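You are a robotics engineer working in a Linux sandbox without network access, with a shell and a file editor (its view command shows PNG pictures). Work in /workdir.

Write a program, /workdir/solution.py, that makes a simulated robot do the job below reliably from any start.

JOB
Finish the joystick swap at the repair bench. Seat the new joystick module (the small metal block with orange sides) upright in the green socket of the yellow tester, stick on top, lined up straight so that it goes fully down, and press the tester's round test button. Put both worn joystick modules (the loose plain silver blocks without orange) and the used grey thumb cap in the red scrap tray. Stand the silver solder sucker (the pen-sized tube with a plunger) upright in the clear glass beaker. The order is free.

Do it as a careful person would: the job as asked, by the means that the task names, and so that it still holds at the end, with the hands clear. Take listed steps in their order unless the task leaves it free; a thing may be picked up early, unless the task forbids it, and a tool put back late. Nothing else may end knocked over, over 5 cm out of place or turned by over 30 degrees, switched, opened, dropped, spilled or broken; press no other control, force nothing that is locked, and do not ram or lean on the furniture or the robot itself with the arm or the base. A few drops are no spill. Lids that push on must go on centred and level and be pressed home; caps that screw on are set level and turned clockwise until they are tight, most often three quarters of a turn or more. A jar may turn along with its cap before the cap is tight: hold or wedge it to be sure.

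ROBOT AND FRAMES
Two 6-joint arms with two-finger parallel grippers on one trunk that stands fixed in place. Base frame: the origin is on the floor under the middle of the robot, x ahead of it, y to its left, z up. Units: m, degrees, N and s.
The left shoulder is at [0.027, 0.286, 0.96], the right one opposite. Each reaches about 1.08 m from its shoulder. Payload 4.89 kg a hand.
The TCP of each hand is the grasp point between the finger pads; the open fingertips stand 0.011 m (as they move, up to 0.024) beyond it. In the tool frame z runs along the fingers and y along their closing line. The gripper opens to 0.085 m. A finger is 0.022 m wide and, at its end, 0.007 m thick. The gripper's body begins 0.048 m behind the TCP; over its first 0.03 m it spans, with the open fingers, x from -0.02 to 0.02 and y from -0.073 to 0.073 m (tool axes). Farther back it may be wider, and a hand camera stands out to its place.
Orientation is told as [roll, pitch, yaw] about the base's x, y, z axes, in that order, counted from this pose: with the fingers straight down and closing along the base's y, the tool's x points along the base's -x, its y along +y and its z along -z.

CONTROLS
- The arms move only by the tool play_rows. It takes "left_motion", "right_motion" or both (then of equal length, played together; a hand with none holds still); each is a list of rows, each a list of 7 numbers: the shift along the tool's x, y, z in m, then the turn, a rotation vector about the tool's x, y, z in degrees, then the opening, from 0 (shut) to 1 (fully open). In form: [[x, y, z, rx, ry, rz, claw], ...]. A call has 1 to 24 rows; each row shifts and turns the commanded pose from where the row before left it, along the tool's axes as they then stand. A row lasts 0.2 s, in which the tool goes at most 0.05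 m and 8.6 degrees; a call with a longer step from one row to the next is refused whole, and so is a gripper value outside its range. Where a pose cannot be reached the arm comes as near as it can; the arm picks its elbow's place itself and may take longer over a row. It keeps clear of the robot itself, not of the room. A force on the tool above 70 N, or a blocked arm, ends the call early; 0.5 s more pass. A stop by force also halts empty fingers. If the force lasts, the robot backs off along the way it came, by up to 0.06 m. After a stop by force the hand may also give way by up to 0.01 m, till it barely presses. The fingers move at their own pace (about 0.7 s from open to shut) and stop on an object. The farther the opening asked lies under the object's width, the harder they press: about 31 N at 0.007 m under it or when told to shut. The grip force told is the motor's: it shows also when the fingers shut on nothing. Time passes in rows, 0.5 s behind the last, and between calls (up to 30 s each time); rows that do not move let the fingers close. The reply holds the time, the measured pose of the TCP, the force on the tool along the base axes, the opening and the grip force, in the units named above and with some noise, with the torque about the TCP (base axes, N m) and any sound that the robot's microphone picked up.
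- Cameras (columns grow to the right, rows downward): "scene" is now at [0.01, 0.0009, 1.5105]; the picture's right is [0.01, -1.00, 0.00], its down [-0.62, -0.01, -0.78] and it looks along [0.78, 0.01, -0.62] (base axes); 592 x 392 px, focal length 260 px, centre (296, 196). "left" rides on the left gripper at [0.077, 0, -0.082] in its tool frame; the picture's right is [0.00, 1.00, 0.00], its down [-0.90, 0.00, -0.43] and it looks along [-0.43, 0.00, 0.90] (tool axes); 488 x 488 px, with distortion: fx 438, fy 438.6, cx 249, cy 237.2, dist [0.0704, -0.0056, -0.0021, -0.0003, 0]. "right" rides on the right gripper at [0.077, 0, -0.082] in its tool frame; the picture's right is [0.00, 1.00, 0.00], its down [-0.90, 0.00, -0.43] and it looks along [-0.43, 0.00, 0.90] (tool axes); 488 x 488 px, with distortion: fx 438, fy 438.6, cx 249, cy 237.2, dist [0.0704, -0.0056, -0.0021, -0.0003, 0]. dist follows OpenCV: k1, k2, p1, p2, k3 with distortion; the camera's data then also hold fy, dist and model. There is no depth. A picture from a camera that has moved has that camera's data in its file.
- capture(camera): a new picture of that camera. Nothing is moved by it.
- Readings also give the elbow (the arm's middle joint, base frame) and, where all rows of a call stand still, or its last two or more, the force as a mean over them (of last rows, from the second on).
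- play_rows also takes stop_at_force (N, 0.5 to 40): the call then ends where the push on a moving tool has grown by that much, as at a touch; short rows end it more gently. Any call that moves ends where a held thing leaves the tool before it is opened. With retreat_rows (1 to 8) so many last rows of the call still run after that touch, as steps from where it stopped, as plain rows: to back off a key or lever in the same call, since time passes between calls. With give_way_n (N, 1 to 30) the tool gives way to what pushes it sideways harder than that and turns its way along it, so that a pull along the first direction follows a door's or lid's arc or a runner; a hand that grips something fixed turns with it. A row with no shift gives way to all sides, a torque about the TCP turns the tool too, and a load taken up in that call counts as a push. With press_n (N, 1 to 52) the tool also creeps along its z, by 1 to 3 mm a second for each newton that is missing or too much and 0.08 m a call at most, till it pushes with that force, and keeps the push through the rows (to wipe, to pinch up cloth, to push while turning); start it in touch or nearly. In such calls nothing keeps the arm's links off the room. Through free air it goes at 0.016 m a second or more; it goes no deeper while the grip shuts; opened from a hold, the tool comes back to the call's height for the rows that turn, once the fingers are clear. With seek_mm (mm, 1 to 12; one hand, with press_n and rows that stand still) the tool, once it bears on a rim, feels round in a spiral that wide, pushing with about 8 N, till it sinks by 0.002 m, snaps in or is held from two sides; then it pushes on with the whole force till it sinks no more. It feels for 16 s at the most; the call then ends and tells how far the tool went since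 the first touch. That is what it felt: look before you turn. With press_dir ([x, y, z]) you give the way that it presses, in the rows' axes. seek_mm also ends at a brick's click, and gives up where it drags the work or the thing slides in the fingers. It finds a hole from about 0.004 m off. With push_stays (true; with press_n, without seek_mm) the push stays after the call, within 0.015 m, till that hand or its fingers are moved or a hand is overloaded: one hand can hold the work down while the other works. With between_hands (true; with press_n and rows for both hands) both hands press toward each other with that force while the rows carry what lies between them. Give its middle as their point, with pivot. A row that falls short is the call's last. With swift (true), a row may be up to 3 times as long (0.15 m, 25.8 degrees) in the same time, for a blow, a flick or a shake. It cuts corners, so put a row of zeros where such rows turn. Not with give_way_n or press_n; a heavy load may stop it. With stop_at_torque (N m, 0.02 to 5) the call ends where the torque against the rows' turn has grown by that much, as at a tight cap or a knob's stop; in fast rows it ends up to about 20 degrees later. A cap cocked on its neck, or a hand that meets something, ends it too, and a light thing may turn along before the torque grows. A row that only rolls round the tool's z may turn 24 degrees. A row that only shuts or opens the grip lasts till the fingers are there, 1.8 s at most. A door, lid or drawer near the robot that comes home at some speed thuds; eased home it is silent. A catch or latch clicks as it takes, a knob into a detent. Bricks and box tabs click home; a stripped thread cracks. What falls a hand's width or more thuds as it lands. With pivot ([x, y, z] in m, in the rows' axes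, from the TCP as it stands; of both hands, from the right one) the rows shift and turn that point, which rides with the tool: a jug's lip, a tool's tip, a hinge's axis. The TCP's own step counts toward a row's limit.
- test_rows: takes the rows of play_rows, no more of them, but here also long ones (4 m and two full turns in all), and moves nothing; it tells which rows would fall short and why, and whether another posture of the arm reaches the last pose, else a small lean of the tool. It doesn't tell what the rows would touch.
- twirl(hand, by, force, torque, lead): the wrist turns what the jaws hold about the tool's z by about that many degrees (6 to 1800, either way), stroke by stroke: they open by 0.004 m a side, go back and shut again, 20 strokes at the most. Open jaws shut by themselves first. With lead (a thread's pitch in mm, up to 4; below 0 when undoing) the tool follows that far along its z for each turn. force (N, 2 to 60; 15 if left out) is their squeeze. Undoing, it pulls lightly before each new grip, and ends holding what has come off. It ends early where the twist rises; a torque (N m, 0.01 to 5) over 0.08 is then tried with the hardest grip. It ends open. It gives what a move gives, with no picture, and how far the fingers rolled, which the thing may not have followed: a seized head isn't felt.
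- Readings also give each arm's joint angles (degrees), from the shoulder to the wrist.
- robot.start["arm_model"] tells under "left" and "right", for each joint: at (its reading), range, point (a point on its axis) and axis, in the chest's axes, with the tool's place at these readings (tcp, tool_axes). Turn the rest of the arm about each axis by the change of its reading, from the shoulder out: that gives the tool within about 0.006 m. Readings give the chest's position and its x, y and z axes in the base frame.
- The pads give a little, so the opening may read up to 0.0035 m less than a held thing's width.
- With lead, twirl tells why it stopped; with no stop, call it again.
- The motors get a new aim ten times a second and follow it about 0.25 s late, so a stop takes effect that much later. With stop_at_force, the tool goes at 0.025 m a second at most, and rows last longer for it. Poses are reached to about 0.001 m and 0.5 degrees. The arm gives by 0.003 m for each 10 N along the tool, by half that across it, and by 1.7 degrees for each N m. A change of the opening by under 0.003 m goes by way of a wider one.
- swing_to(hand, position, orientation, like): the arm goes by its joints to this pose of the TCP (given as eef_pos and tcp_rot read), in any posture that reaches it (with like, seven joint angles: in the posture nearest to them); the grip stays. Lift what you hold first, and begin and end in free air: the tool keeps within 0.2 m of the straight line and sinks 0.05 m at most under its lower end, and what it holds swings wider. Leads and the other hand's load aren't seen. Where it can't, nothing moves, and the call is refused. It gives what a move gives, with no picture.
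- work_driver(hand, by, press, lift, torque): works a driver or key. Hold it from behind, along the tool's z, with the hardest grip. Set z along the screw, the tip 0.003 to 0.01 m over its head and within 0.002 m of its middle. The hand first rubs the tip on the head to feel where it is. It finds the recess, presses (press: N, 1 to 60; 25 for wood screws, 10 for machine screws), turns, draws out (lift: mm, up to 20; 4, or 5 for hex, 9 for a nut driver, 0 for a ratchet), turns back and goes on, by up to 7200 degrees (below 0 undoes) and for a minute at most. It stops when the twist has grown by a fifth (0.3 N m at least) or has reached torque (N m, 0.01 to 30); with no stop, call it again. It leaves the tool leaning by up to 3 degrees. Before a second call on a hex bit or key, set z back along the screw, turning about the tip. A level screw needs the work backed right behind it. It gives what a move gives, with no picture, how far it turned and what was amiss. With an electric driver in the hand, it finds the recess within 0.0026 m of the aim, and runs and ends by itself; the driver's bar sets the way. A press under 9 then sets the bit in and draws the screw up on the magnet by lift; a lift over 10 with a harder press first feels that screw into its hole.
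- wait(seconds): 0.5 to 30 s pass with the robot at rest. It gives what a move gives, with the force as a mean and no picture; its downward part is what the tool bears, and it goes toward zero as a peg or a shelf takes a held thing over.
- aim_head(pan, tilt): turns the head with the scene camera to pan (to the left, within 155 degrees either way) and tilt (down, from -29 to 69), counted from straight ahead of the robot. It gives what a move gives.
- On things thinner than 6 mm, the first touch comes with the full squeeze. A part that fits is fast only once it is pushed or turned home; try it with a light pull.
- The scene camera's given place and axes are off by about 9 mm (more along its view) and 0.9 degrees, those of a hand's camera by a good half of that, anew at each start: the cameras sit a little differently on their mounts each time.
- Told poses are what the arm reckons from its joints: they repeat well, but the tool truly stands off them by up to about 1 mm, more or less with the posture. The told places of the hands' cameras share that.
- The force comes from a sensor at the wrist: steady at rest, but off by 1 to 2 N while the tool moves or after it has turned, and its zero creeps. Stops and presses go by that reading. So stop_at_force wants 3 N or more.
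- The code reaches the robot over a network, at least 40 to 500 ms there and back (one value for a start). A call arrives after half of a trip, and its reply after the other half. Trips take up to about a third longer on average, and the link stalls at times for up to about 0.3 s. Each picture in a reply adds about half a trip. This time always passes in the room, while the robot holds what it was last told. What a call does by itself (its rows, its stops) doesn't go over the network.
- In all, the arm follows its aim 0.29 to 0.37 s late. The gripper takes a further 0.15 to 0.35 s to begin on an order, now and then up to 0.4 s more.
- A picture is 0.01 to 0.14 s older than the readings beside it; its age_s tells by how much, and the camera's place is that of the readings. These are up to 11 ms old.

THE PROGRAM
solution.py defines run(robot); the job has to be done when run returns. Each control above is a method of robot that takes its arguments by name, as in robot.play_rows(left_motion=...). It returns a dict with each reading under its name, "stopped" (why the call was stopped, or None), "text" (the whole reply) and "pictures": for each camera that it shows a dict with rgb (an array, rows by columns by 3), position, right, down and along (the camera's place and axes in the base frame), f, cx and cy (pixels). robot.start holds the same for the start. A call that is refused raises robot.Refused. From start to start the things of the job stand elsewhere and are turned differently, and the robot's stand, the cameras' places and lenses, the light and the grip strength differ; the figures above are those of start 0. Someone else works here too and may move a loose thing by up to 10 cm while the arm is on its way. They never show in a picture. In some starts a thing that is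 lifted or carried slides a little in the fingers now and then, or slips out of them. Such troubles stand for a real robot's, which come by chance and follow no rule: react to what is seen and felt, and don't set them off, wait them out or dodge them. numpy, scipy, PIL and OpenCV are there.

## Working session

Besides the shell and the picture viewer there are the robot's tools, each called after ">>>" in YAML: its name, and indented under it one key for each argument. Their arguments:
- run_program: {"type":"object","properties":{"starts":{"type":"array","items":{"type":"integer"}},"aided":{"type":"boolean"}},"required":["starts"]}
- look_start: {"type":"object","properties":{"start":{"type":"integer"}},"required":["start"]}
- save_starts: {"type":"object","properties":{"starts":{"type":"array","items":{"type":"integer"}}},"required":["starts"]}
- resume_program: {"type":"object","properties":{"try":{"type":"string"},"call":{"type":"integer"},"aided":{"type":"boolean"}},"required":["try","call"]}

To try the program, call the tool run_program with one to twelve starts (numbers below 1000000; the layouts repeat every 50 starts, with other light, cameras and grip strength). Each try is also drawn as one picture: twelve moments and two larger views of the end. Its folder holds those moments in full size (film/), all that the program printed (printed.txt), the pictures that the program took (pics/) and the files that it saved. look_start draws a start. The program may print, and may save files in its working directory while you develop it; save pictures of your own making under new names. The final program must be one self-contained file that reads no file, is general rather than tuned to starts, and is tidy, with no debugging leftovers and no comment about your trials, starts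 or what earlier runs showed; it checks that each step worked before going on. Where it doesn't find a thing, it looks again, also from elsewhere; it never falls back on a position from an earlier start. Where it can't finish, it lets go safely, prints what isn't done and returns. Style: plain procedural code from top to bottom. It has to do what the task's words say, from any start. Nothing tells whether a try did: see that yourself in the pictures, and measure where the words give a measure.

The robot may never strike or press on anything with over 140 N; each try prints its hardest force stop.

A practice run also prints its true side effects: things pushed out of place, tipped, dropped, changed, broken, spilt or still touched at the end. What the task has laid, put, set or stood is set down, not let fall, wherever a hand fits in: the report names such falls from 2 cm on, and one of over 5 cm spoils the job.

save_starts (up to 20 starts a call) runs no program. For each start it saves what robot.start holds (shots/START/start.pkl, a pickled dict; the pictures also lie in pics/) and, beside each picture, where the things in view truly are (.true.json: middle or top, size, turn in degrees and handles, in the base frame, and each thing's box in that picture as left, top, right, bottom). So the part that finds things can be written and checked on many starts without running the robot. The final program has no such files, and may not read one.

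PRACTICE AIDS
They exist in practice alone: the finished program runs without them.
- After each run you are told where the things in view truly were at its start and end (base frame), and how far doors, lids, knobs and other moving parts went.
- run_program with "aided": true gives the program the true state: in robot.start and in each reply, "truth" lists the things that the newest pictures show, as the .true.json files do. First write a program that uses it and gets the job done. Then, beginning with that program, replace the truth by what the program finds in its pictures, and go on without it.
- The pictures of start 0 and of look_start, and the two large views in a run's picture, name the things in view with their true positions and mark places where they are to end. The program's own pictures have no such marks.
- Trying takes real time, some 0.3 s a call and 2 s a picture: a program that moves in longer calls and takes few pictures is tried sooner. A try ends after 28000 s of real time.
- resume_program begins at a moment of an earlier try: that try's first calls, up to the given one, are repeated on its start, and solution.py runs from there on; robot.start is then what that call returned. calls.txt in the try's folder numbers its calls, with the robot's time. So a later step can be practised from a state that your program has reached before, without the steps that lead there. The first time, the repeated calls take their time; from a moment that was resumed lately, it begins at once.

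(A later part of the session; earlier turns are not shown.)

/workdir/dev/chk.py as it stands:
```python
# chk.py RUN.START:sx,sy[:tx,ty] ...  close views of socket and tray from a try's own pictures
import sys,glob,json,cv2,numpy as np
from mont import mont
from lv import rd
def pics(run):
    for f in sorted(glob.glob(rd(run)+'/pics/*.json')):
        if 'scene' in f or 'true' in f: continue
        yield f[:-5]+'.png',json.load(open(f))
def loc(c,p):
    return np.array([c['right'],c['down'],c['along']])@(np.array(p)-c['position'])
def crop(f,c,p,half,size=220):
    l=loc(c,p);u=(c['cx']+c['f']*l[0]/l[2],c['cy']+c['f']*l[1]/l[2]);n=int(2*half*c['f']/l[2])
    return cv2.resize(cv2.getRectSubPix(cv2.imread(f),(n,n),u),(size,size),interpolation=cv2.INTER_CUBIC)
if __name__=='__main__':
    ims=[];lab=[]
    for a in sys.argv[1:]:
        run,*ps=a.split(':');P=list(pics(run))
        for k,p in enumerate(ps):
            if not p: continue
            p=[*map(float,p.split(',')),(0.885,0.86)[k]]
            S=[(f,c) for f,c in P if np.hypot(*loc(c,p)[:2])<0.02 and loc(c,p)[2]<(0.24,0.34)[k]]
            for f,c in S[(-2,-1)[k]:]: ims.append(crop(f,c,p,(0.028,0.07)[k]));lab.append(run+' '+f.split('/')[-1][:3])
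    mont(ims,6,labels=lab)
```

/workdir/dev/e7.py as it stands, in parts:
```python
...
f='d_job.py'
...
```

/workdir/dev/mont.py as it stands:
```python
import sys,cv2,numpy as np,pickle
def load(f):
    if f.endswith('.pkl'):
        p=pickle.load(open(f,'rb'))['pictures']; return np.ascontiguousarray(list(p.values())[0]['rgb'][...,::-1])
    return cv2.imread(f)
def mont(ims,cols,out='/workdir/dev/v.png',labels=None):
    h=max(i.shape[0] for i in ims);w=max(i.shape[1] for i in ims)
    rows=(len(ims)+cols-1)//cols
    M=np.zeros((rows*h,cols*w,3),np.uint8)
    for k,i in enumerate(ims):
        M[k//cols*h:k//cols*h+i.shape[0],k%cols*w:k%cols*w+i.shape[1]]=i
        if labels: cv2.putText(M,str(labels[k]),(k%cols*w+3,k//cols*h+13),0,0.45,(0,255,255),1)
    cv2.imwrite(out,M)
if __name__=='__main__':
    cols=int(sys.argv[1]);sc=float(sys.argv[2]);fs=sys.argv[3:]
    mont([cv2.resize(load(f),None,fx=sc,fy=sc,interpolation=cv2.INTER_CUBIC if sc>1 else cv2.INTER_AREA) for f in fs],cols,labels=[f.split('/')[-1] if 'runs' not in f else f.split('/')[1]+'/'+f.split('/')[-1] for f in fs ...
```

View /workdir/dev/v1.png

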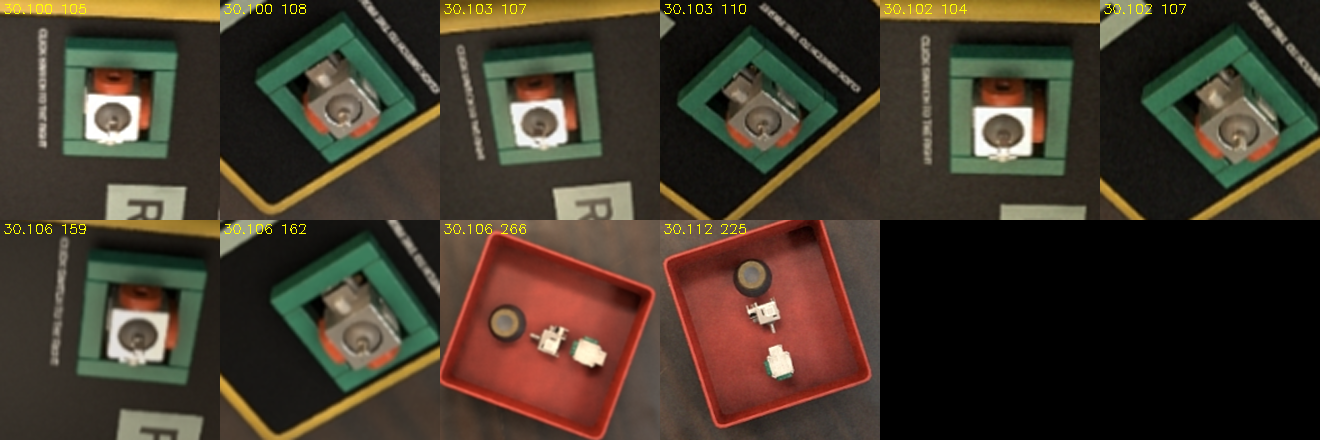

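View /workdir/dev/v.png

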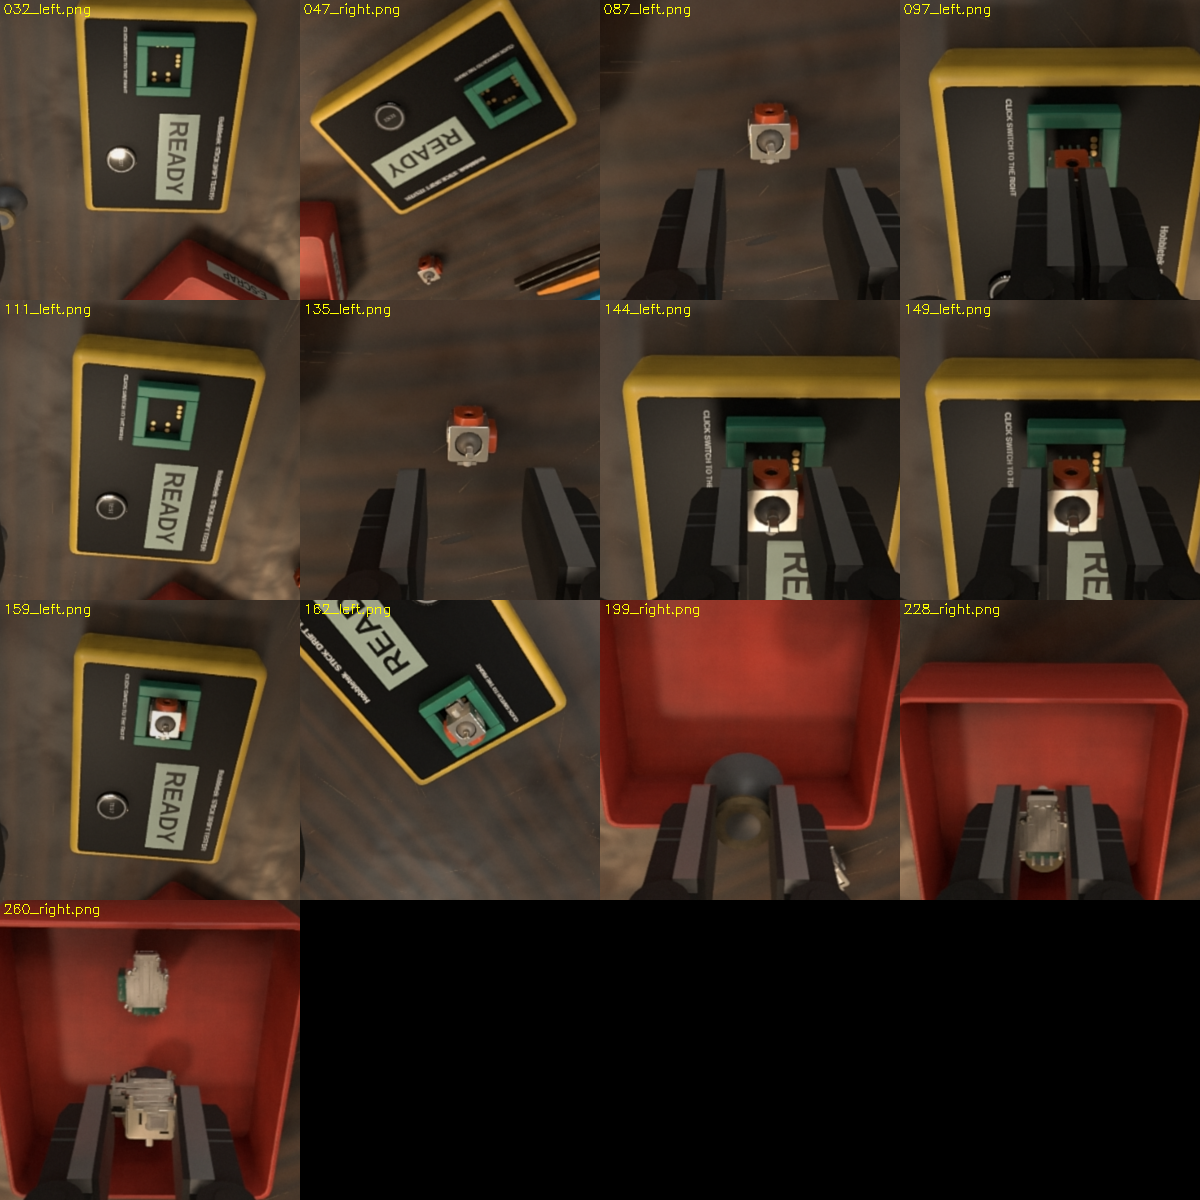

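>>> run_program:
  starts: [1201,1209,1210,1211,1215,1216,1217,1218,1219,1220,1221,1222]

```text
start 1201: the program ran to its end; ended at 396 s after 208 calls; force stops 0; side effects: none; picture: runs/031_start1201/film.png
truly, at the start (base frame, m): new joystick module middle [0.607, 0.051, 0.861], turned -96.0 degrees; tester socket top [0.52, 0.158, 0.878], turned -90.0 degrees; drift tester test button middle [0.498, 0.098, 0.88], slid to -0.0 (shut 0.0, open 0.002); worn joystick module middle [0.862, -0.149, 0.866], turned -114.0 degrees; scrap tray top [0.571, -0.144, 0.852], turned -15.0 degrees; worn joystick module middle [0.668, -0.082, 0.857], turned -90.0 degrees; used thumb cap middle [0.444, 0.168, 0.859], turned -163.0 degrees; solder sucker middle [0.808, -0.183, 0.865], turned -82.0 degrees; water beaker middle [0.396, -0.017, 0.897], turned -150.0 degrees; stick drift tester middle [0.52, 0.12, 0.867], turned -90.0 degrees
truly, at the end (base frame, m): new joystick module middle [0.52, 0.158, 0.889], turned -89.0 degrees; tester socket top [0.52, 0.158, 0.878], turned -90.0 degrees; drift tester test button middle [0.498, 0.098, 0.88], slid to -0.0 (shut 0.0, open 0.002); worn joystick module middle [0.545, -0.137, 0.863], turned 165.0 degrees; scrap tray top [0.571, -0.144, 0.852], turned -15.0 degrees; worn joystick module middle [0.572, -0.144, 0.859], turned -106.0 degrees; used thumb cap middle [0.596, -0.151, 0.861], turned -178.0 degrees; solder sucker middle [0.386, -0.02, 0.921], turned -104.0 degrees; water beaker middle [0.396, -0.017, 0.897], turned -150.0 degrees
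truly, parts that move: drift tester test button slides from 0 (shut) to 2 (open) mm: -0 at the start, -0 to 1.3 on the way, -0 at the end; tweezers leg turns from 0 (shut) to 4 (open) degrees: -0 at the start, -0 to -0 on the way, -0 at the end; long jaw clamp screw turns from 0 (shut) to 720 (open) degrees: 1.3 at the start, 1.3 to 1.3 on the way, 1.3 at the end; long holder jaw slides from 0 (shut) to 8 (open) mm: 0 at the start, 0 to 0 on the way, 0 at the end; solder sucker plunger slides from 0 (shut) to 36 (open) mm: -0 at the start, -0 to -0 on the way, -0 at the end; holder cradle turns from 0 (shut) to 40 (open) degrees: -0 at the start, -0 to -0 on the way, -0 at the end; solder sucker release button slides from 0 (shut) to 2 (open) mm: -0 at the start, -0 to -0 on the way, -0 at the end; forceps arm turns from 0 (shut) to 32 (open) degrees: 0 at the start, 0 to 0 on the way, -0 at the end
The job is done.

start 1209: the program ran to its end; ended at 501 s after 248 calls; force stops 0; side effects: none; picture: runs/031_start1209/film.png
truly, at the start (base frame, m): new joystick module middle [0.398, -0.046, 0.861], turned -170.0 degrees; tester socket top [0.52, 0.108, 0.878], turned -90.0 degrees; drift tester test button middle [0.498, 0.048, 0.88], slid to -0.0 (shut 0.0, open 0.002); worn joystick module middle [0.862, -0.199, 0.866], turned -114.0 degrees; scrap tray top [0.55, -0.137, 0.852], turned 3.0 degrees; worn joystick module middle [0.668, -0.132, 0.857], turned -90.0 degrees; used thumb cap middle [0.498, 0.171, 0.859], turned -128.0 degrees; solder sucker middle [0.808, -0.233, 0.865], turned -82.0 degrees; water beaker middle [0.369, 0.057, 0.897], turned -93.0 degrees; scrap tray middle [0.55, -0.137, 0.867], turned 3.0 degrees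; stick drift tester middle [0.52, 0.07, 0.867], turned -90.0 degrees
truly, at the end (base frame, m): new joystick module middle [0.519, 0.109, 0.889], turned -89.0 degrees; tester socket top [0.519, 0.109, 0.878], turned -90.0 degrees; drift tester test button middle [0.498, 0.048, 0.88], slid to -0.0 (shut 0.0, open 0.002); worn joystick module middle [0.578, -0.135, 0.863], turned -176.0 degrees; scrap tray top [0.55, -0.137, 0.852], turned 4.0 degrees; worn joystick module middle [0.552, -0.137, 0.859], turned -87.0 degrees; used thumb cap middle [0.527, -0.141, 0.861], turned 146.0 degrees; solder sucker middle [0.362, 0.056, 0.921], turned -91.0 degrees; water beaker middle [0.369, 0.057, 0.897], turned -93.0 degrees; board brush middle [0.645, 0.55, 0.867], turned -10.0 degrees
truly, parts that move: drift tester test button slides from 0 (shut) to 2 (open) mm: -0 at the start, -0 to 1.4 on the way, -0 at the end; tweezers leg turns from 0 (shut) to 4 (open) degrees: -0 at the start, -0 to -0 on the way, -0 at the end; long holder jaw slides from 0 (shut) to 8 (open) mm: 0 at the start, 0 to 0 on the way, 0 at the end; long jaw clamp screw turns from 0 (shut) to 720 (open) degrees: 1.3 at the start, 1.3 to 1.3 on the way, 1.3 at the end; forceps arm turns from 0 (shut) to 32 (open) degrees: 0 at the start, 0 to 0 on the way, -0 at the end; holder cradle turns from 0 (shut) to 40 (open) degrees: -0 at the start, -0 to -0 on the way, -0 at the end; solder sucker plunger slides from 0 (shut) to 36 (open) mm: -0 at the start, -0 to -0 on the way, -0 at the end; solder sucker release button slides from 0 (shut) to 2 (open) mm: -0 at the start, -0 to -0 on the way, -0 at the end
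The job is done.

start 1210: the program ran to its end; ended at 423 s after 208 calls; force stops 0; side effects: none; picture: runs/031_start1210/film.png
truly, at the start (base frame, m): new joystick module middle [0.451, 0.149, 0.861], turned -167.0 degrees; tester socket top [0.52, 0.208, 0.878], turned -90.0 degrees; drift tester test button middle [0.498, 0.148, 0.88], slid to -0.0 (shut 0.0, open 0.002); worn joystick module middle [0.862, -0.099, 0.866], turned -114.0 degrees; scrap tray top [0.567, -0.107, 0.852], turned -101.0 degrees; worn joystick module middle [0.668, -0.032, 0.857], turned -90.0 degrees; used thumb cap middle [0.403, 0.281, 0.859], turned -110.0 degrees; solder sucker middle [0.808, -0.133, 0.865], turned -82.0 degrees; water beaker middle [0.414, -0.136, 0.897], turned 67.0 degrees; scrap tray middle [0.567, -0.107, 0.867], turned -101.0 degrees; stick drift tester middle [0.52, 0.17, 0.867], turned -90.0 degrees; tweezers middle [0.691, 0.182, 0.853], turned -90.0 degrees; tweezers leg middle [0.696, 0.18, 0.853], turned to -0.0 degrees (shut 0.0, open 4.0); pry tool middle [0.716, 0.195, 0.852], turned -94.0 degrees; solder sucker plunger middle [0.698, -0.149, 0.865], slid to -0.0 (shut 0.0, open 0.036); flux tin lid middle [0.838, 0.375, 0.867], turned -90.0 degrees
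truly, at the end (base frame, m): new joystick module middle [0.52, 0.208, 0.889], turned -90.0 degrees; tester socket top [0.52, 0.208, 0.878], turned -90.0 degrees; drift tester test button middle [0.498, 0.148, 0.88], slid to -0.0 (shut 0.0, open 0.002); worn joystick module middle [0.573, -0.079, 0.863], turned -101.0 degrees; scrap tray top [0.567, -0.107, 0.852], turned -101.0 degrees; worn joystick module middle [0.568, -0.108, 0.859], turned -10.0 degrees; used thumb cap middle [0.563, -0.134, 0.861], turned 150.0 degrees; solder sucker middle [0.409, -0.131, 0.921], turned -109.0 degrees; water beaker middle [0.415, -0.136, 0.897], turned 67.0 degrees; solder sucker plunger middle [0.359, -0.11, 1.019], slid to -0.0 (shut 0.0, open 0.036)
truly, parts that move: drift tester test button slides from 0 (shut) to 2 (open) mm: -0 at the start, -0 to 1.4 on the way, -0 at the end; tweezers leg turns from 0 (shut) to 4 (open) degrees: -0 at the start, -0 to -0 on the way, -0 at the end; solder sucker plunger slides from 0 (shut) to 36 (open) mm: -0 at the start, -0 to -0 on the way, -0 at the end; long holder jaw slides from 0 (shut) to 8 (open) mm: 0 at the start, 0 to 0 on the way, 0 at the end; holder cradle turns from 0 (shut) to 40 (open) degrees: -0 at the start, -0 to -0 on the way, -0 at the end; long jaw clamp screw turns from 0 (shut) to 720 (open) degrees: 1.3 at the start, 1.3 to 1.3 on the way, 1.3 at the end; solder sucker release button slides from 0 (shut) to 2 (open) mm: -0 at the start, -0 to -0 on the way, -0 at the end; short jaw clamp screw turns from 0 (shut) to 63 (open) degrees: 1.5 at the start, 1.5 to 1.5 on the way, 1.5 at the end
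The job is done.

start 1211: the program ran to its end; ended at 395 s after 206 calls; force stops 0; side effects: none; picture: runs/031_start1211/film.png
truly, at the start (base frame, m): new joystick module middle [0.61, 0.195, 0.861], turned -159.0 degrees; tester socket top [0.52, 0.208, 0.878], turned -90.0 degrees; drift tester test button middle [0.498, 0.148, 0.88], slid to -0.0 (shut 0.0, open 0.002); worn joystick module middle [0.862, -0.099, 0.866], turned -114.0 degrees; scrap tray top [0.632, -0.148, 0.852], turned -76.0 degrees; worn joystick module middle [0.668, -0.032, 0.857], turned -90.0 degrees; used thumb cap middle [0.387, 0.252, 0.859], turned -138.0 degrees; solder sucker middle [0.808, -0.133, 0.865], turned -82.0 degrees; water beaker middle [0.374, -0.045, 0.897], turned -180.0 degrees; scrap tray middle [0.632, -0.148, 0.867], turned -76.0 degrees; stick drift tester middle [0.52, 0.17, 0.867], turned -90.0 degrees; solder sucker plunger middle [0.698, -0.149, 0.865], slid to -0.0 (shut 0.0, open 0.036); solder sucker release button middle [0.753, -0.141, 0.876], slid to -0.0 (shut 0.0, open 0.002); tweezers middle [0.691, 0.182, 0.853], turned -90.0 degrees; tweezers leg middle [0.696, 0.18, 0.853], turned to -0.0 degrees (shut 0.0, open 4.0); joystick carton middle [0.786, -0.087, 0.866], turned -92.0 degrees
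truly, at the end (base frame, m): new joystick module middle [0.52, 0.208, 0.889], turned -90.0 degrees; tester socket top [0.52, 0.208, 0.878], turned -90.0 degrees; drift tester test button middle [0.498, 0.148, 0.88], slid to -0.0 (shut 0.0, open 0.002); worn joystick module middle [0.626, -0.122, 0.863], turned -76.0 degrees; scrap tray top [0.632, -0.148, 0.852], turned -76.0 degrees; worn joystick module middle [0.633, -0.148, 0.859], turned 104.0 degrees; used thumb cap middle [0.64, -0.175, 0.861], turned 86.0 degrees; solder sucker middle [0.364, -0.047, 0.921], turned -104.0 degrees; water beaker middle [0.374, -0.045, 0.897], turned -180.0 degrees
truly, parts that move: drift tester test button slides from 0 (shut) to 2 (open) mm: -0 at the start, -0 to 1.4 on the way, -0 at the end; solder sucker plunger slides from 0 (shut) to 36 (open) mm: -0 at the start, -0 to -0 on the way, -0 at the end; solder sucker release button slides from 0 (shut) to 2 (open) mm: -0 at the start, -0 to -0 on the way, -0 at the end; tweezers leg turns from 0 (shut) to 4 (open) degrees: -0 at the start, -0 to -0 on the way, -0 at the end; holder cradle turns from 0 (shut) to 40 (open) degrees: -0 at the start, -0 to -0 on the way, -0 at the end; long holder jaw slides from 0 (shut) to 8 (open) mm: 0 at the start, 0 to 0 on the way, 0 at the end; long jaw clamp screw turns from 0 (shut) to 720 (open) degrees: 1.3 at the start, 1.3 to 1.3 on the way, 1.3 at the end; short jaw clamp screw turns from 0 (shut) to 63 (open) degrees: 1.5 at the start, 1.5 to 1.5 on the way, 1.5 at the end
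The job is done.

start 1215: the program ran to its end; ended at 650 s after 303 calls; force stops 0; side effects: none; picture: runs/031_start1215/film.png
truly, at the start (base frame, m): new joystick module middle [0.656, -0.004, 0.861], turned 60.0 degrees; tester socket top [0.47, 0.208, 0.878], turned -90.0 degrees; drift tester test button middle [0.448, 0.148, 0.88], slid to -0.0 (shut 0.0, open 0.002); worn joystick module middle [0.812, -0.099, 0.866], turned -114.0 degrees; scrap tray top [0.509, -0.168, 0.852], turned -1.0 degrees; worn joystick module middle [0.618, -0.032, 0.857], turned -90.0 degrees; used thumb cap middle [0.522, 0.073, 0.859], turned 165.0 degrees; solder sucker middle [0.758, -0.133, 0.865], turned -82.0 degrees; water beaker middle [0.415, -0.011, 0.897], turned 179.0 degrees; scrap tray middle [0.509, -0.168, 0.867], turned -1.0 degrees; solder sucker plunger middle [0.648, -0.149, 0.865], slid to -0.0 (shut 0.0, open 0.036); solder sucker release button middle [0.703, -0.141, 0.876], slid to -0.0 (shut 0.0, open 0.002); joystick carton middle [0.736, -0.087, 0.866], turned -92.0 degrees; stick drift tester middle [0.47, 0.17, 0.867], turned -90.0 degrees; ring forceps middle [0.761, -0.162, 0.857], turned -90.0 degrees; forceps arm middle [0.749, -0.181, 0.857], turned to 0.0 degrees (shut 0.0, open 32.0)
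truly, at the end (base frame, m): new joystick module middle [0.47, 0.208, 0.889], turned -90.0 degrees; tester socket top [0.47, 0.208, 0.878], turned -90.0 degrees; drift tester test button middle [0.448, 0.148, 0.88], slid to -0.0 (shut 0.0, open 0.002); worn joystick module middle [0.48, -0.166, 0.863], turned 179.0 degrees; scrap tray top [0.508, -0.168, 0.852], turned -1.0 degrees; worn joystick module middle [0.507, -0.167, 0.859], turned -91.0 degrees; used thumb cap middle [0.538, -0.169, 0.861], turned 71.0 degrees; solder sucker middle [0.632, -0.04, 0.86], turned 150.0 degrees; water beaker middle [0.415, -0.011, 0.897], turned 179.0 degrees; board brush middle [0.595, 0.65, 0.867], turned -10.0 degrees
truly, parts that move: drift tester test button slides from 0 (shut) to 2 (open) mm: -0 at the start, -0 to 1.4 on the way, -0 at the end; solder sucker plunger slides from 0 (shut) to 36 (open) mm: -0 at the start, -0 to -0 on the way, -0 at the end; solder sucker release button slides from 0 (shut) to 2 (open) mm: -0 at the start, -0 to -0 on the way, -0 at the end; forceps arm turns from 0 (shut) to 32 (open) degrees: 0 at the start, 0 to 0 on the way, 0 at the end; tweezers leg turns from 0 (shut) to 4 (open) degrees: -0 at the start, -0 to -0 on the way, -0 at the end; long jaw clamp screw turns from 0 (shut) to 720 (open) degrees: 1.3 at the start, 1.3 to 1.3 on the way, 1.3 at the end; holder cradle turns from 0 (shut) to 40 (open) degrees: -0 at the start, -0 to -0 on the way, -0 at the end; short holder jaw slides from 0 (shut) to 1 (open) mm: 0 at the start, 0 to 0 on the way, 0 at the end
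Trouble: the sucker is not seen over the beaker
Trouble: the sucker is not seen over the beaker
Trouble: the sucker is not seen over the beaker
Trouble: the sucker is not seen over the beaker
Trouble: the solder sucker left the fingers
Trouble: stopped in row 1 (right hand): the held thing left the tool; the commanded pose is now the measured one
Not done: standing the solder sucker in the beaker.

start 1216: the program ran to its end; ended at 385 s after 203 calls; force stops 0; side effects: none; picture: runs/031_start1216/film.png
truly, at the start (base frame, m): new joystick module middle [0.57, -0.074, 0.861], turned 125.0 degrees; tester socket top [0.52, 0.108, 0.878], turned -90.0 degrees; drift tester test button middle [0.498, 0.048, 0.88], slid to -0.0 (shut 0.0, open 0.002); worn joystick module middle [0.862, -0.199, 0.866], turned -114.0 degrees; scrap tray top [0.571, -0.228, 0.852], turned 26.0 degrees; worn joystick module middle [0.668, -0.132, 0.857], turned -90.0 degrees; used thumb cap middle [0.592, 0.009, 0.859], turned -177.0 degrees; solder sucker middle [0.808, -0.233, 0.865], turned -82.0 degrees; water beaker middle [0.383, -0.038, 0.897], turned 18.0 degrees; stick drift tester middle [0.52, 0.07, 0.867], turned -90.0 degrees; scrap tray middle [0.571, -0.228, 0.867], turned 26.0 degrees
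truly, at the end (base frame, m): new joystick module middle [0.52, 0.109, 0.889], turned -90.0 degrees; tester socket top [0.52, 0.108, 0.878], turned -90.0 degrees; drift tester test button middle [0.498, 0.048, 0.88], slid to -0.0 (shut 0.0, open 0.002); worn joystick module middle [0.595, -0.216, 0.863], turned -153.0 degrees; scrap tray top [0.571, -0.228, 0.852], turned 27.0 degrees; worn joystick module middle [0.572, -0.228, 0.859], turned -63.0 degrees; used thumb cap middle [0.547, -0.241, 0.861], turned -136.0 degrees; solder sucker middle [0.377, -0.037, 0.921], turned -98.0 degrees; water beaker middle [0.383, -0.038, 0.897], turned 18.0 degrees; board brush middle [0.645, 0.55, 0.867], turned -10.0 degrees
truly, parts that move: drift tester test button slides from 0 (shut) to 2 (open) mm: -0 at the start, -0 to 1.4 on the way, -0 at the end; tweezers leg turns from 0 (shut) to 4 (open) degrees: -0 at the start, -0 to -0 on the way, -0 at the end; long jaw clamp screw turns from 0 (shut) to 720 (open) degrees: 1.3 at the start, 1.3 to 1.3 on the way, 1.3 at the end; solder sucker plunger slides from 0 (shut) to 36 (open) mm: -0 at the start, -0 to -0 on the way, -0 at the end; short jaw clamp screw turns from 0 (shut) to 63 (open) degrees: 1.5 at the start, 1.5 to 1.5 on the way, 1.5 at the end; tilt lock knob turns from 0 (shut) to 180 (open) degrees: 0 at the start, 0 to 0 on the way, 0 at the end; solder sucker release button slides from 0 (shut) to 2 (open) mm: -0 at the start, -0 to -0 on the way, -0 at the end; holder cradle turns from 0 (shut) to 40 (open) degrees: -0 at the start, -0 to -0 on the way, -0 at the end
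The job is done.

start 1217: the program ran to its end; ended at 368 s after 202 calls; force stops 0; side effects: none; picture: runs/031_start1217/film.png
truly, at the start (base frame, m): new joystick module middle [0.684, 0.029, 0.861], turned -35.0 degrees; tester socket top [0.52, 0.158, 0.878], turned -90.0 degrees; drift tester test button middle [0.498, 0.098, 0.88], slid to -0.0 (shut 0.0, open 0.002); worn joystick module middle [0.862, -0.149, 0.866], turned -114.0 degrees; scrap tray top [0.577, -0.105, 0.852], turned 75.0 degrees; worn joystick module middle [0.668, -0.082, 0.857], turned -90.0 degrees; used thumb cap middle [0.559, 0.0, 0.859], turned 8.0 degrees; solder sucker middle [0.808, -0.183, 0.865], turned -82.0 degrees; water beaker middle [0.434, -0.158, 0.897], turned 72.0 degrees; stick drift tester middle [0.52, 0.12, 0.867], turned -90.0 degrees; tweezers middle [0.691, 0.132, 0.853], turned -90.0 degrees; tweezers leg middle [0.696, 0.13, 0.853], turned to -0.0 degrees (shut 0.0, open 4.0); pry tool middle [0.716, 0.145, 0.852], turned -94.0 degrees; scrap tray middle [0.577, -0.105, 0.867], turned 75.0 degrees; screw tray middle [0.824, 0.252, 0.854], turned -90.0 degrees
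truly, at the end (base frame, m): new joystick module middle [0.52, 0.158, 0.889], turned -91.0 degrees; tester socket top [0.52, 0.158, 0.878], turned -90.0 degrees; worn joystick module middle [0.583, -0.078, 0.863], turned -105.0 degrees; scrap tray top [0.577, -0.105, 0.852], turned 75.0 degrees; worn joystick module middle [0.577, -0.104, 0.859], turned -15.0 degrees; used thumb cap middle [0.571, -0.13, 0.861], turned 8.0 degrees; solder sucker middle [0.428, -0.154, 0.921], turned -119.0 degrees; water beaker middle [0.434, -0.158, 0.897], turned 71.0 degrees; solder sucker plunger middle [0.379, -0.131, 1.02], slid to -0.0 (shut 0.0, open 0.036); solder sucker release button middle [0.412, -0.148, 0.976], slid to -0.0 (shut 0.0, open 0.002); board brush middle [0.645, 0.6, 0.867], turned -10.0 degrees
truly, parts that move: drift tester test button slides from 0 (shut) to 2 (open) mm: -0 at the start, -0 to 1.4 on the way, -0 at the end; tweezers leg turns from 0 (shut) to 4 (open) degrees: -0 at the start, -0 to -0 on the way, -0 at the end; long holder jaw slides from 0 (shut) to 8 (open) mm: 0 at the start, 0 to 0 on the way, 0 at the end; long jaw clamp screw turns from 0 (shut) to 720 (open) degrees: 1.3 at the start, 1.3 to 1.3 on the way, 1.3 at the end; solder sucker plunger slides from 0 (shut) to 36 (open) mm: -0 at the start, -0 to -0 on the way, -0 at the end; holder cradle turns from 0 (shut) to 40 (open) degrees: -0 at the start, -0 to -0 on the way, -0 at the end; forceps arm turns from 0 (shut) to 32 (open) degrees: 0 at the start, 0 to 0 on the way, 0 at the end; solder sucker release button slides from 0 (shut) to 2 (open) mm: -0 at the start, -0 to -0 on the way, -0 at the end
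The job is done.

start 1218: the program ran to its end; ended at 439 s after 222 calls; force stops 0; side effects: none; picture: runs/031_start1218/film.png
truly, at the start (base frame, m): new joystick module middle [0.663, 0.011, 0.861], turned 128.0 degrees; tester socket top [0.52, 0.208, 0.878], turned -90.0 degrees; drift tester test button middle [0.498, 0.148, 0.88], slid to -0.0 (shut 0.0, open 0.002); worn joystick module middle [0.862, -0.099, 0.866], turned -114.0 degrees; scrap tray top [0.625, -0.138, 0.852], turned 145.0 degrees; worn joystick module middle [0.668, -0.032, 0.857], turned -90.0 degrees; used thumb cap middle [0.387, 0.165, 0.859], turned 5.0 degrees; solder sucker middle [0.808, -0.133, 0.865], turned -82.0 degrees; water beaker middle [0.481, 0.018, 0.897], turned -144.0 degrees; scrap tray middle [0.625, -0.138, 0.867], turned 145.0 degrees; stick drift tester middle [0.52, 0.17, 0.867], turned -90.0 degrees; solder sucker plunger middle [0.698, -0.149, 0.865], slid to -0.0 (shut 0.0, open 0.036); tweezers middle [0.691, 0.182, 0.853], turned -90.0 degrees; solder sucker release button middle [0.753, -0.141, 0.876], slid to -0.0 (shut 0.0, open 0.002); tweezers leg middle [0.696, 0.18, 0.853], turned to -0.0 degrees (shut 0.0, open 4.0); pry tool middle [0.716, 0.195, 0.852], turned -94.0 degrees
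truly, at the end (base frame, m): new joystick module middle [0.521, 0.208, 0.889], turned -90.0 degrees; tester socket top [0.52, 0.208, 0.878], turned -90.0 degrees; drift tester test button middle [0.498, 0.148, 0.88], slid to -0.0 (shut 0.0, open 0.002); worn joystick module middle [0.604, -0.121, 0.863], turned 144.0 degrees; scrap tray top [0.625, -0.138, 0.852], turned 145.0 degrees; worn joystick module middle [0.626, -0.137, 0.859], turned 145.0 degrees; used thumb cap middle [0.647, -0.15, 0.861], turned -73.0 degrees; solder sucker middle [0.474, 0.022, 0.921], turned -101.0 degrees; water beaker middle [0.482, 0.018, 0.897], turned -144.0 degrees
truly, parts that move: drift tester test button slides from 0 (shut) to 2 (open) mm: -0 at the start, -0 to 1.4 on the way, -0 at the end; solder sucker plunger slides from 0 (shut) to 36 (open) mm: -0 at the start, -0 to -0 on the way, -0 at the end; solder sucker release button slides from 0 (shut) to 2 (open) mm: -0 at the start, -0 to -0 on the way, -0 at the end; tweezers leg turns from 0 (shut) to 4 (open) degrees: -0 at the start, -0 to -0 on the way, -0 at the end; holder cradle turns from 0 (shut) to 40 (open) degrees: -0 at the start, -0 to -0 on the way, -0 at the end; long holder jaw slides from 0 (shut) to 8 (open) mm: 0 at the start, 0 to 0 on the way, 0 at the end; long jaw clamp screw turns from 0 (shut) to 720 (open) degrees: 1.3 at the start, 1.3 to 1.3 on the way, 1.3 at the end; short jaw clamp screw turns from 0 (shut) to 63 (open) degrees: 1.5 at the start, 1.5 to 1.5 on the way, 1.5 at the end
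The job is done.

start 1219: the program ran to its end; ended at 422 s after 206 calls; force stops 0; side effects: none; picture: runs/031_start1219/film.png
truly, at the start (base frame, m): new joystick module middle [0.617, -0.297, 0.861], turned 136.0 degrees; tester socket top [0.57, 0.108, 0.878], turned -90.0 degrees; drift tester test button middle [0.548, 0.048, 0.88], slid to -0.0 (shut 0.0, open 0.002); worn joystick module middle [0.912, -0.199, 0.866], turned -114.0 degrees; scrap tray top [0.608, -0.138, 0.852], turned -164.0 degrees; used thumb cap middle [0.49, 0.058, 0.859], turned -106.0 degrees; solder sucker middle [0.858, -0.233, 0.865], turned -82.0 degrees; water beaker middle [0.469, -0.251, 0.897], turned -102.0 degrees; scrap tray middle [0.608, -0.138, 0.867], turned -164.0 degrees; stick drift tester middle [0.57, 0.07, 0.867], turned -90.0 degrees
truly, at the end (base frame, m): new joystick module middle [0.57, 0.108, 0.889], turned -90.0 degrees; tester socket top [0.57, 0.108, 0.878], turned -90.0 degrees; scrap tray top [0.608, -0.138, 0.852], turned -164.0 degrees; used thumb cap middle [0.582, -0.146, 0.861], turned -93.0 degrees; solder sucker middle [0.464, -0.248, 0.921], turned -126.0 degrees; water beaker middle [0.469, -0.251, 0.897], turned -102.0 degrees; solder sucker plunger middle [0.421, -0.215, 1.019], slid to -0.0 (shut 0.0, open 0.036); solder sucker release button middle [0.451, -0.237, 0.976], slid to -0.0 (shut 0.0, open 0.002)
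truly, parts that move: drift tester test button slides from 0 (shut) to 2 (open) mm: -0 at the start, -0 to 1.3 on the way, -0 at the end; tweezers leg turns from 0 (shut) to 4 (open) degrees: -0 at the start, -0 to -0 on the way, -0 at the end; long jaw clamp screw turns from 0 (shut) to 720 (open) degrees: 1.3 at the start, 1.3 to 1.3 on the way, 1.3 at the end; solder sucker plunger slides from 0 (shut) to 36 (open) mm: -0 at the start, -0 to -0 on the way, -0 at the end; holder cradle turns from 0 (shut) to 40 (open) degrees: -0 at the start, -0 to -0 on the way, -0 at the end; forceps arm turns from 0 (shut) to 32 (open) degrees: 0 at the start, 0 to 0.2 on the way, 0.2 at the end; solder sucker release button slides from 0 (shut) to 2 (open) mm: -0 at the start, -0 to -0 on the way, -0 at the end; short jaw clamp screw turns from 0 (shut) to 63 (open) degrees: 1.5 at the start, 1.5 to 1.5 on the way, 1.5 at the end
The job is done.

start 1220: the program ran to its end; ended at 427 s after 208 calls; force stops 0; side effects: none; picture: runs/031_start1220/film.png
truly, at the start (base frame, m): new joystick module middle [0.464, 0.109, 0.861], turned -37.0 degrees; tester socket top [0.57, 0.108, 0.878], turned -90.0 degrees; drift tester test button middle [0.548, 0.048, 0.88], slid to -0.0 (shut 0.0, open 0.002); worn joystick module middle [0.912, -0.199, 0.866], turned -114.0 degrees; scrap tray top [0.614, -0.17, 0.852], turned 177.0 degrees; worn joystick module middle [0.718, -0.132, 0.857], turned -90.0 degrees; used thumb cap middle [0.573, 0.163, 0.859], turned -8.0 degrees; solder sucker middle [0.858, -0.233, 0.865], turned -82.0 degrees; water beaker middle [0.461, -0.253, 0.897], turned 106.0 degrees; stick drift tester middle [0.57,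 0.07, 0.867], turned -90.0 degrees; tweezers middle [0.741, 0.082, 0.853], turned -90.0 degrees; tweezers leg middle [0.746, 0.08, 0.853], turned to -0.0 degrees (shut 0.0, open 4.0); pry tool middle [0.766, 0.095, 0.852], turned -94.0 degrees; scrap tray middle [0.614, -0.17, 0.867], turned 177.0 degrees
truly, at the end (base frame, m): new joystick module middle [0.57, 0.108, 0.889], turned -90.0 degrees; tester socket top [0.57, 0.108, 0.878], turned -90.0 degrees; drift tester test button middle [0.548, 0.048, 0.88], slid to -0.0 (shut 0.0, open 0.002); worn joystick module middle [0.588, -0.167, 0.863], turned 176.0 degrees; scrap tray top [0.614, -0.17, 0.852], turned 177.0 degrees; worn joystick module middle [0.616, -0.169, 0.859], turned -94.0 degrees; used thumb cap middle [0.641, -0.171, 0.861], turned -103.0 degrees; solder sucker middle [0.455, -0.245, 0.921], turned -121.0 degrees; water beaker middle [0.461, -0.253, 0.897], turned 106.0 degrees; solder sucker plunger middle [0.413, -0.212, 1.019], slid to -0.0 (shut 0.0, open 0.036); solder sucker release button middle [0.443, -0.233, 0.976], slid to -0.0 (shut 0.0, open 0.002)
truly, parts that move: drift tester test button slides from 0 (shut) to 2 (open) mm: -0 at the start, -0 to 1.3 on the way, -0 at the end; tweezers leg turns from 0 (shut) to 4 (open) degrees: -0 at the start, -0 to -0 on the way, -0 at the end; long jaw clamp screw turns from 0 (shut) to 720 (open) degrees: 1.3 at the start, 1.3 to 1.3 on the way, 1.3 at the end; forceps arm turns from 0 (shut) to 32 (open) degrees: 0 at the start, 0 to 0 on the way, 0 at the end; holder cradle turns from 0 (shut) to 40 (open) degrees: -0 at the start, -0 to -0 on the way, -0 at the end; solder sucker plunger slides from 0 (shut) to 36 (open) mm: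 -0 at the start, -0 to -0 on the way, -0 at the end; solder sucker release button slides from 0 (shut) to 2 (open) mm: -0 at the start, -0 to -0 on the way, -0 at the end; short jaw clamp screw turns from 0 (shut) to 63 (open) degrees: 1.5 at the start, 1.5 to 1.5 on the way, 1.5 at the end
The job is done.

start 1221: the program ran to its end; ended at 459 s after 238 calls; force stops 0; side effects: none; picture: runs/031_start1221/film.png
truly, at the start (base frame, m): new joystick module middle [0.617, 0.137, 0.861], turned 21.0 degrees; tester socket top [0.52, 0.208, 0.878], turned -90.0 degrees; drift tester test button middle [0.498, 0.148, 0.88], slid to -0.0 (shut 0.0, open 0.002); worn joystick module middle [0.862, -0.099, 0.866], turned -114.0 degrees; scrap tray top [0.541, -0.145, 0.852], turned -10.0 degrees; worn joystick module middle [0.668, -0.032, 0.857], turned -90.0 degrees; used thumb cap middle [0.454, 0.269, 0.859], turned 19.0 degrees; solder sucker middle [0.808, -0.133, 0.865], turned -82.0 degrees; water beaker middle [0.478, 0.043, 0.897], turned -163.0 degrees; stick drift tester middle [0.52, 0.17, 0.867], turned -90.0 degrees; tweezers middle [0.691, 0.182, 0.853], turned -90.0 degrees; tweezers leg middle [0.696, 0.18, 0.853], turned to -0.0 degrees (shut 0.0, open 4.0); pry tool middle [0.716, 0.195, 0.852], turned -94.0 degrees; scrap tray middle [0.541, -0.145, 0.867], turned -10.0 degrees; controller chassis middle [0.833, 0.05, 0.928], turned -90.0 degrees; controller front shell middle [0.789, 0.038, 0.871], turned -90.0 degrees
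truly, at the end (base frame, m): new joystick module middle [0.52, 0.208, 0.889], turned -90.0 degrees; tester socket top [0.52, 0.208, 0.878], turned -90.0 degrees; drift tester test button middle [0.498, 0.148, 0.88], slid to -0.0 (shut 0.0, open 0.002); worn joystick module middle [0.516, -0.14, 0.863], turned 171.0 degrees; scrap tray top [0.541, -0.145, 0.852], turned -10.0 degrees; worn joystick module middle [0.542, -0.144, 0.859], turned -99.0 degrees; used thumb cap middle [0.568, -0.15, 0.861], turned 39.0 degrees; solder sucker middle [0.471, 0.05, 0.922], turned -119.0 degrees; water beaker middle [0.478, 0.043, 0.897], turned -163.0 degrees
truly, parts that move: drift tester test button slides from 0 (shut) to 2 (open) mm: -0 at the start, -0 to 1.4 on the way, -0 at the end; tweezers leg turns from 0 (shut) to 4 (open) degrees: -0 at the start, -0 to -0 on the way, -0 at the end; long jaw clamp screw turns from 0 (shut) to 720 (open) degrees: 1.3 at the start, 1.3 to 1.3 on the way, 1.3 at the end; holder cradle turns from 0 (shut) to 40 (open) degrees: -0 at the start, -0 to -0 on the way, -0 at the end; long holder jaw slides from 0 (shut) to 8 (open) mm: 0 at the start, 0 to 0 on the way, 0 at the end; solder sucker plunger slides from 0 (shut) to 36 (open) mm: -0 at the start, -0 to -0 on the way, -0 at the end; solder sucker release button slides from 0 (shut) to 2 (open) mm: -0 at the start, -0 to -0 on the way, -0 at the end; short jaw clamp screw turns from 0 (shut) to 63 (open) degrees: 1.5 at the start, 1.5 to 1.5 on the way, 1.5 at the end
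The job is done.

start 1222: the program ran to its end; ended at 478 s after 241 calls; force stops 0; side effects: none; picture: runs/031_start1222/film.png
truly, at the start (base frame, m): new joystick module middle [0.623, -0.06, 0.861], turned 164.0 degrees; tester socket top [0.52, 0.158, 0.878], turned -90.0 degrees; drift tester test button middle [0.498, 0.098, 0.88], slid to -0.0 (shut 0.0, open 0.002); worn joystick module middle [0.862, -0.149, 0.866], turned -114.0 degrees; scrap tray top [0.627, -0.217, 0.852], turned -158.0 degrees; worn joystick module middle [0.668, -0.082, 0.857], turned -90.0 degrees; used thumb cap middle [0.58, -0.049, 0.859], turned -12.0 degrees; solder sucker middle [0.808, -0.183, 0.865], turned -82.0 degrees; water beaker middle [0.413, 0.018, 0.897], turned -110.0 degrees; stick drift tester middle [0.52, 0.12, 0.867], turned -90.0 degrees; tweezers middle [0.691, 0.132, 0.853], turned -90.0 degrees; tweezers leg middle [0.696, 0.13, 0.853], turned to -0.0 degrees (shut 0.0, open 4.0); pry tool middle [0.716, 0.145, 0.852], turned -94.0 degrees; scrap tray middle [0.627, -0.217, 0.867], turned -158.0 degrees; solder sucker plunger middle [0.698, -0.199, 0.865], slid to -0.0 (shut 0.0, open 0.036); controller chassis middle [0.833, 0.0, 0.928], turned -90.0 degrees
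truly, at the end (base frame, m): new joystick module middle [0.52, 0.158, 0.889], turned -90.0 degrees; tester socket top [0.52, 0.158, 0.878], turned -90.0 degrees; drift tester test button middle [0.498, 0.098, 0.88], slid to -0.0 (shut 0.0, open 0.002); worn joystick module middle [0.652, -0.207, 0.863], turned -158.0 degrees; scrap tray top [0.627, -0.217, 0.852], turned -158.0 degrees; worn joystick module middle [0.627, -0.217, 0.859], turned -158.0 degrees; used thumb cap middle [0.603, -0.227, 0.861], turned 6.0 degrees; solder sucker middle [0.405, 0.016, 0.921], turned -96.0 degrees; water beaker middle [0.413, 0.018, 0.897], turned -110.0 degrees; board brush middle [0.645, 0.6, 0.867], turned -10.0 degrees
truly, parts that move: drift tester test button slides from 0 (shut) to 2 (open) mm: -0 at the start, -0 to 1.3 on the way, -0 at the end; tweezers leg turns from 0 (shut) to 4 (open) degrees: -0 at the start, -0 to -0 on the way, -0 at the end; solder sucker plunger slides from 0 (shut) to 36 (open) mm: -0 at the start, -0 to -0 on the way, -0 at the end; long jaw clamp screw turns from 0 (shut) to 720 (open) degrees: 1.3 at the start, 1.3 to 1.3 on the way, 1.3 at the end; holder cradle turns from 0 (shut) to 40 (open) degrees: -0 at the start, -0 to -0 on the way, -0 at the end; long holder jaw slides from 0 (shut) to 8 (open) mm: 0 at the start, 0 to 0 on the way, 0 at the end; solder sucker release button slides from 0 (shut) to 2 (open) mm: -0 at the start, -0 to -0 on the way, -0 at the end; forceps arm turns from 0 (shut) to 32 (open) degrees: 0 at the start, 0 to 0 on the way, 0 at the end
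Trouble: the fingers did not get hold of the thumb cap
Trouble: nothing new lies in the tray
The job is done.
```

```bash
cd /workdir/dev; cp final.py final_v1.py; python3 - <<'EOF'
from chk import *
p=[0.415,-0.011,0.974]
S=[(f,c) for f,c in pics('31.1215') if np.hypot(*loc(c,p)[:2])<0.015 and abs(loc(c,p)[2]-0.36)<0.02]
print([f.split('/')[-1] for f,c in S])
mont([cv2.imread(f) for f,c in S[:2]+S[3:4]],3,labels=[f.split('/')[-1] for f,c in S[:2]+S[3:4]])
EOF
```

```text
['239_left.png', '241_left.png', '267_left.png', '269_left.png', '294_left.png', '296_left.png', '321_left.png', '323_left.png']
```

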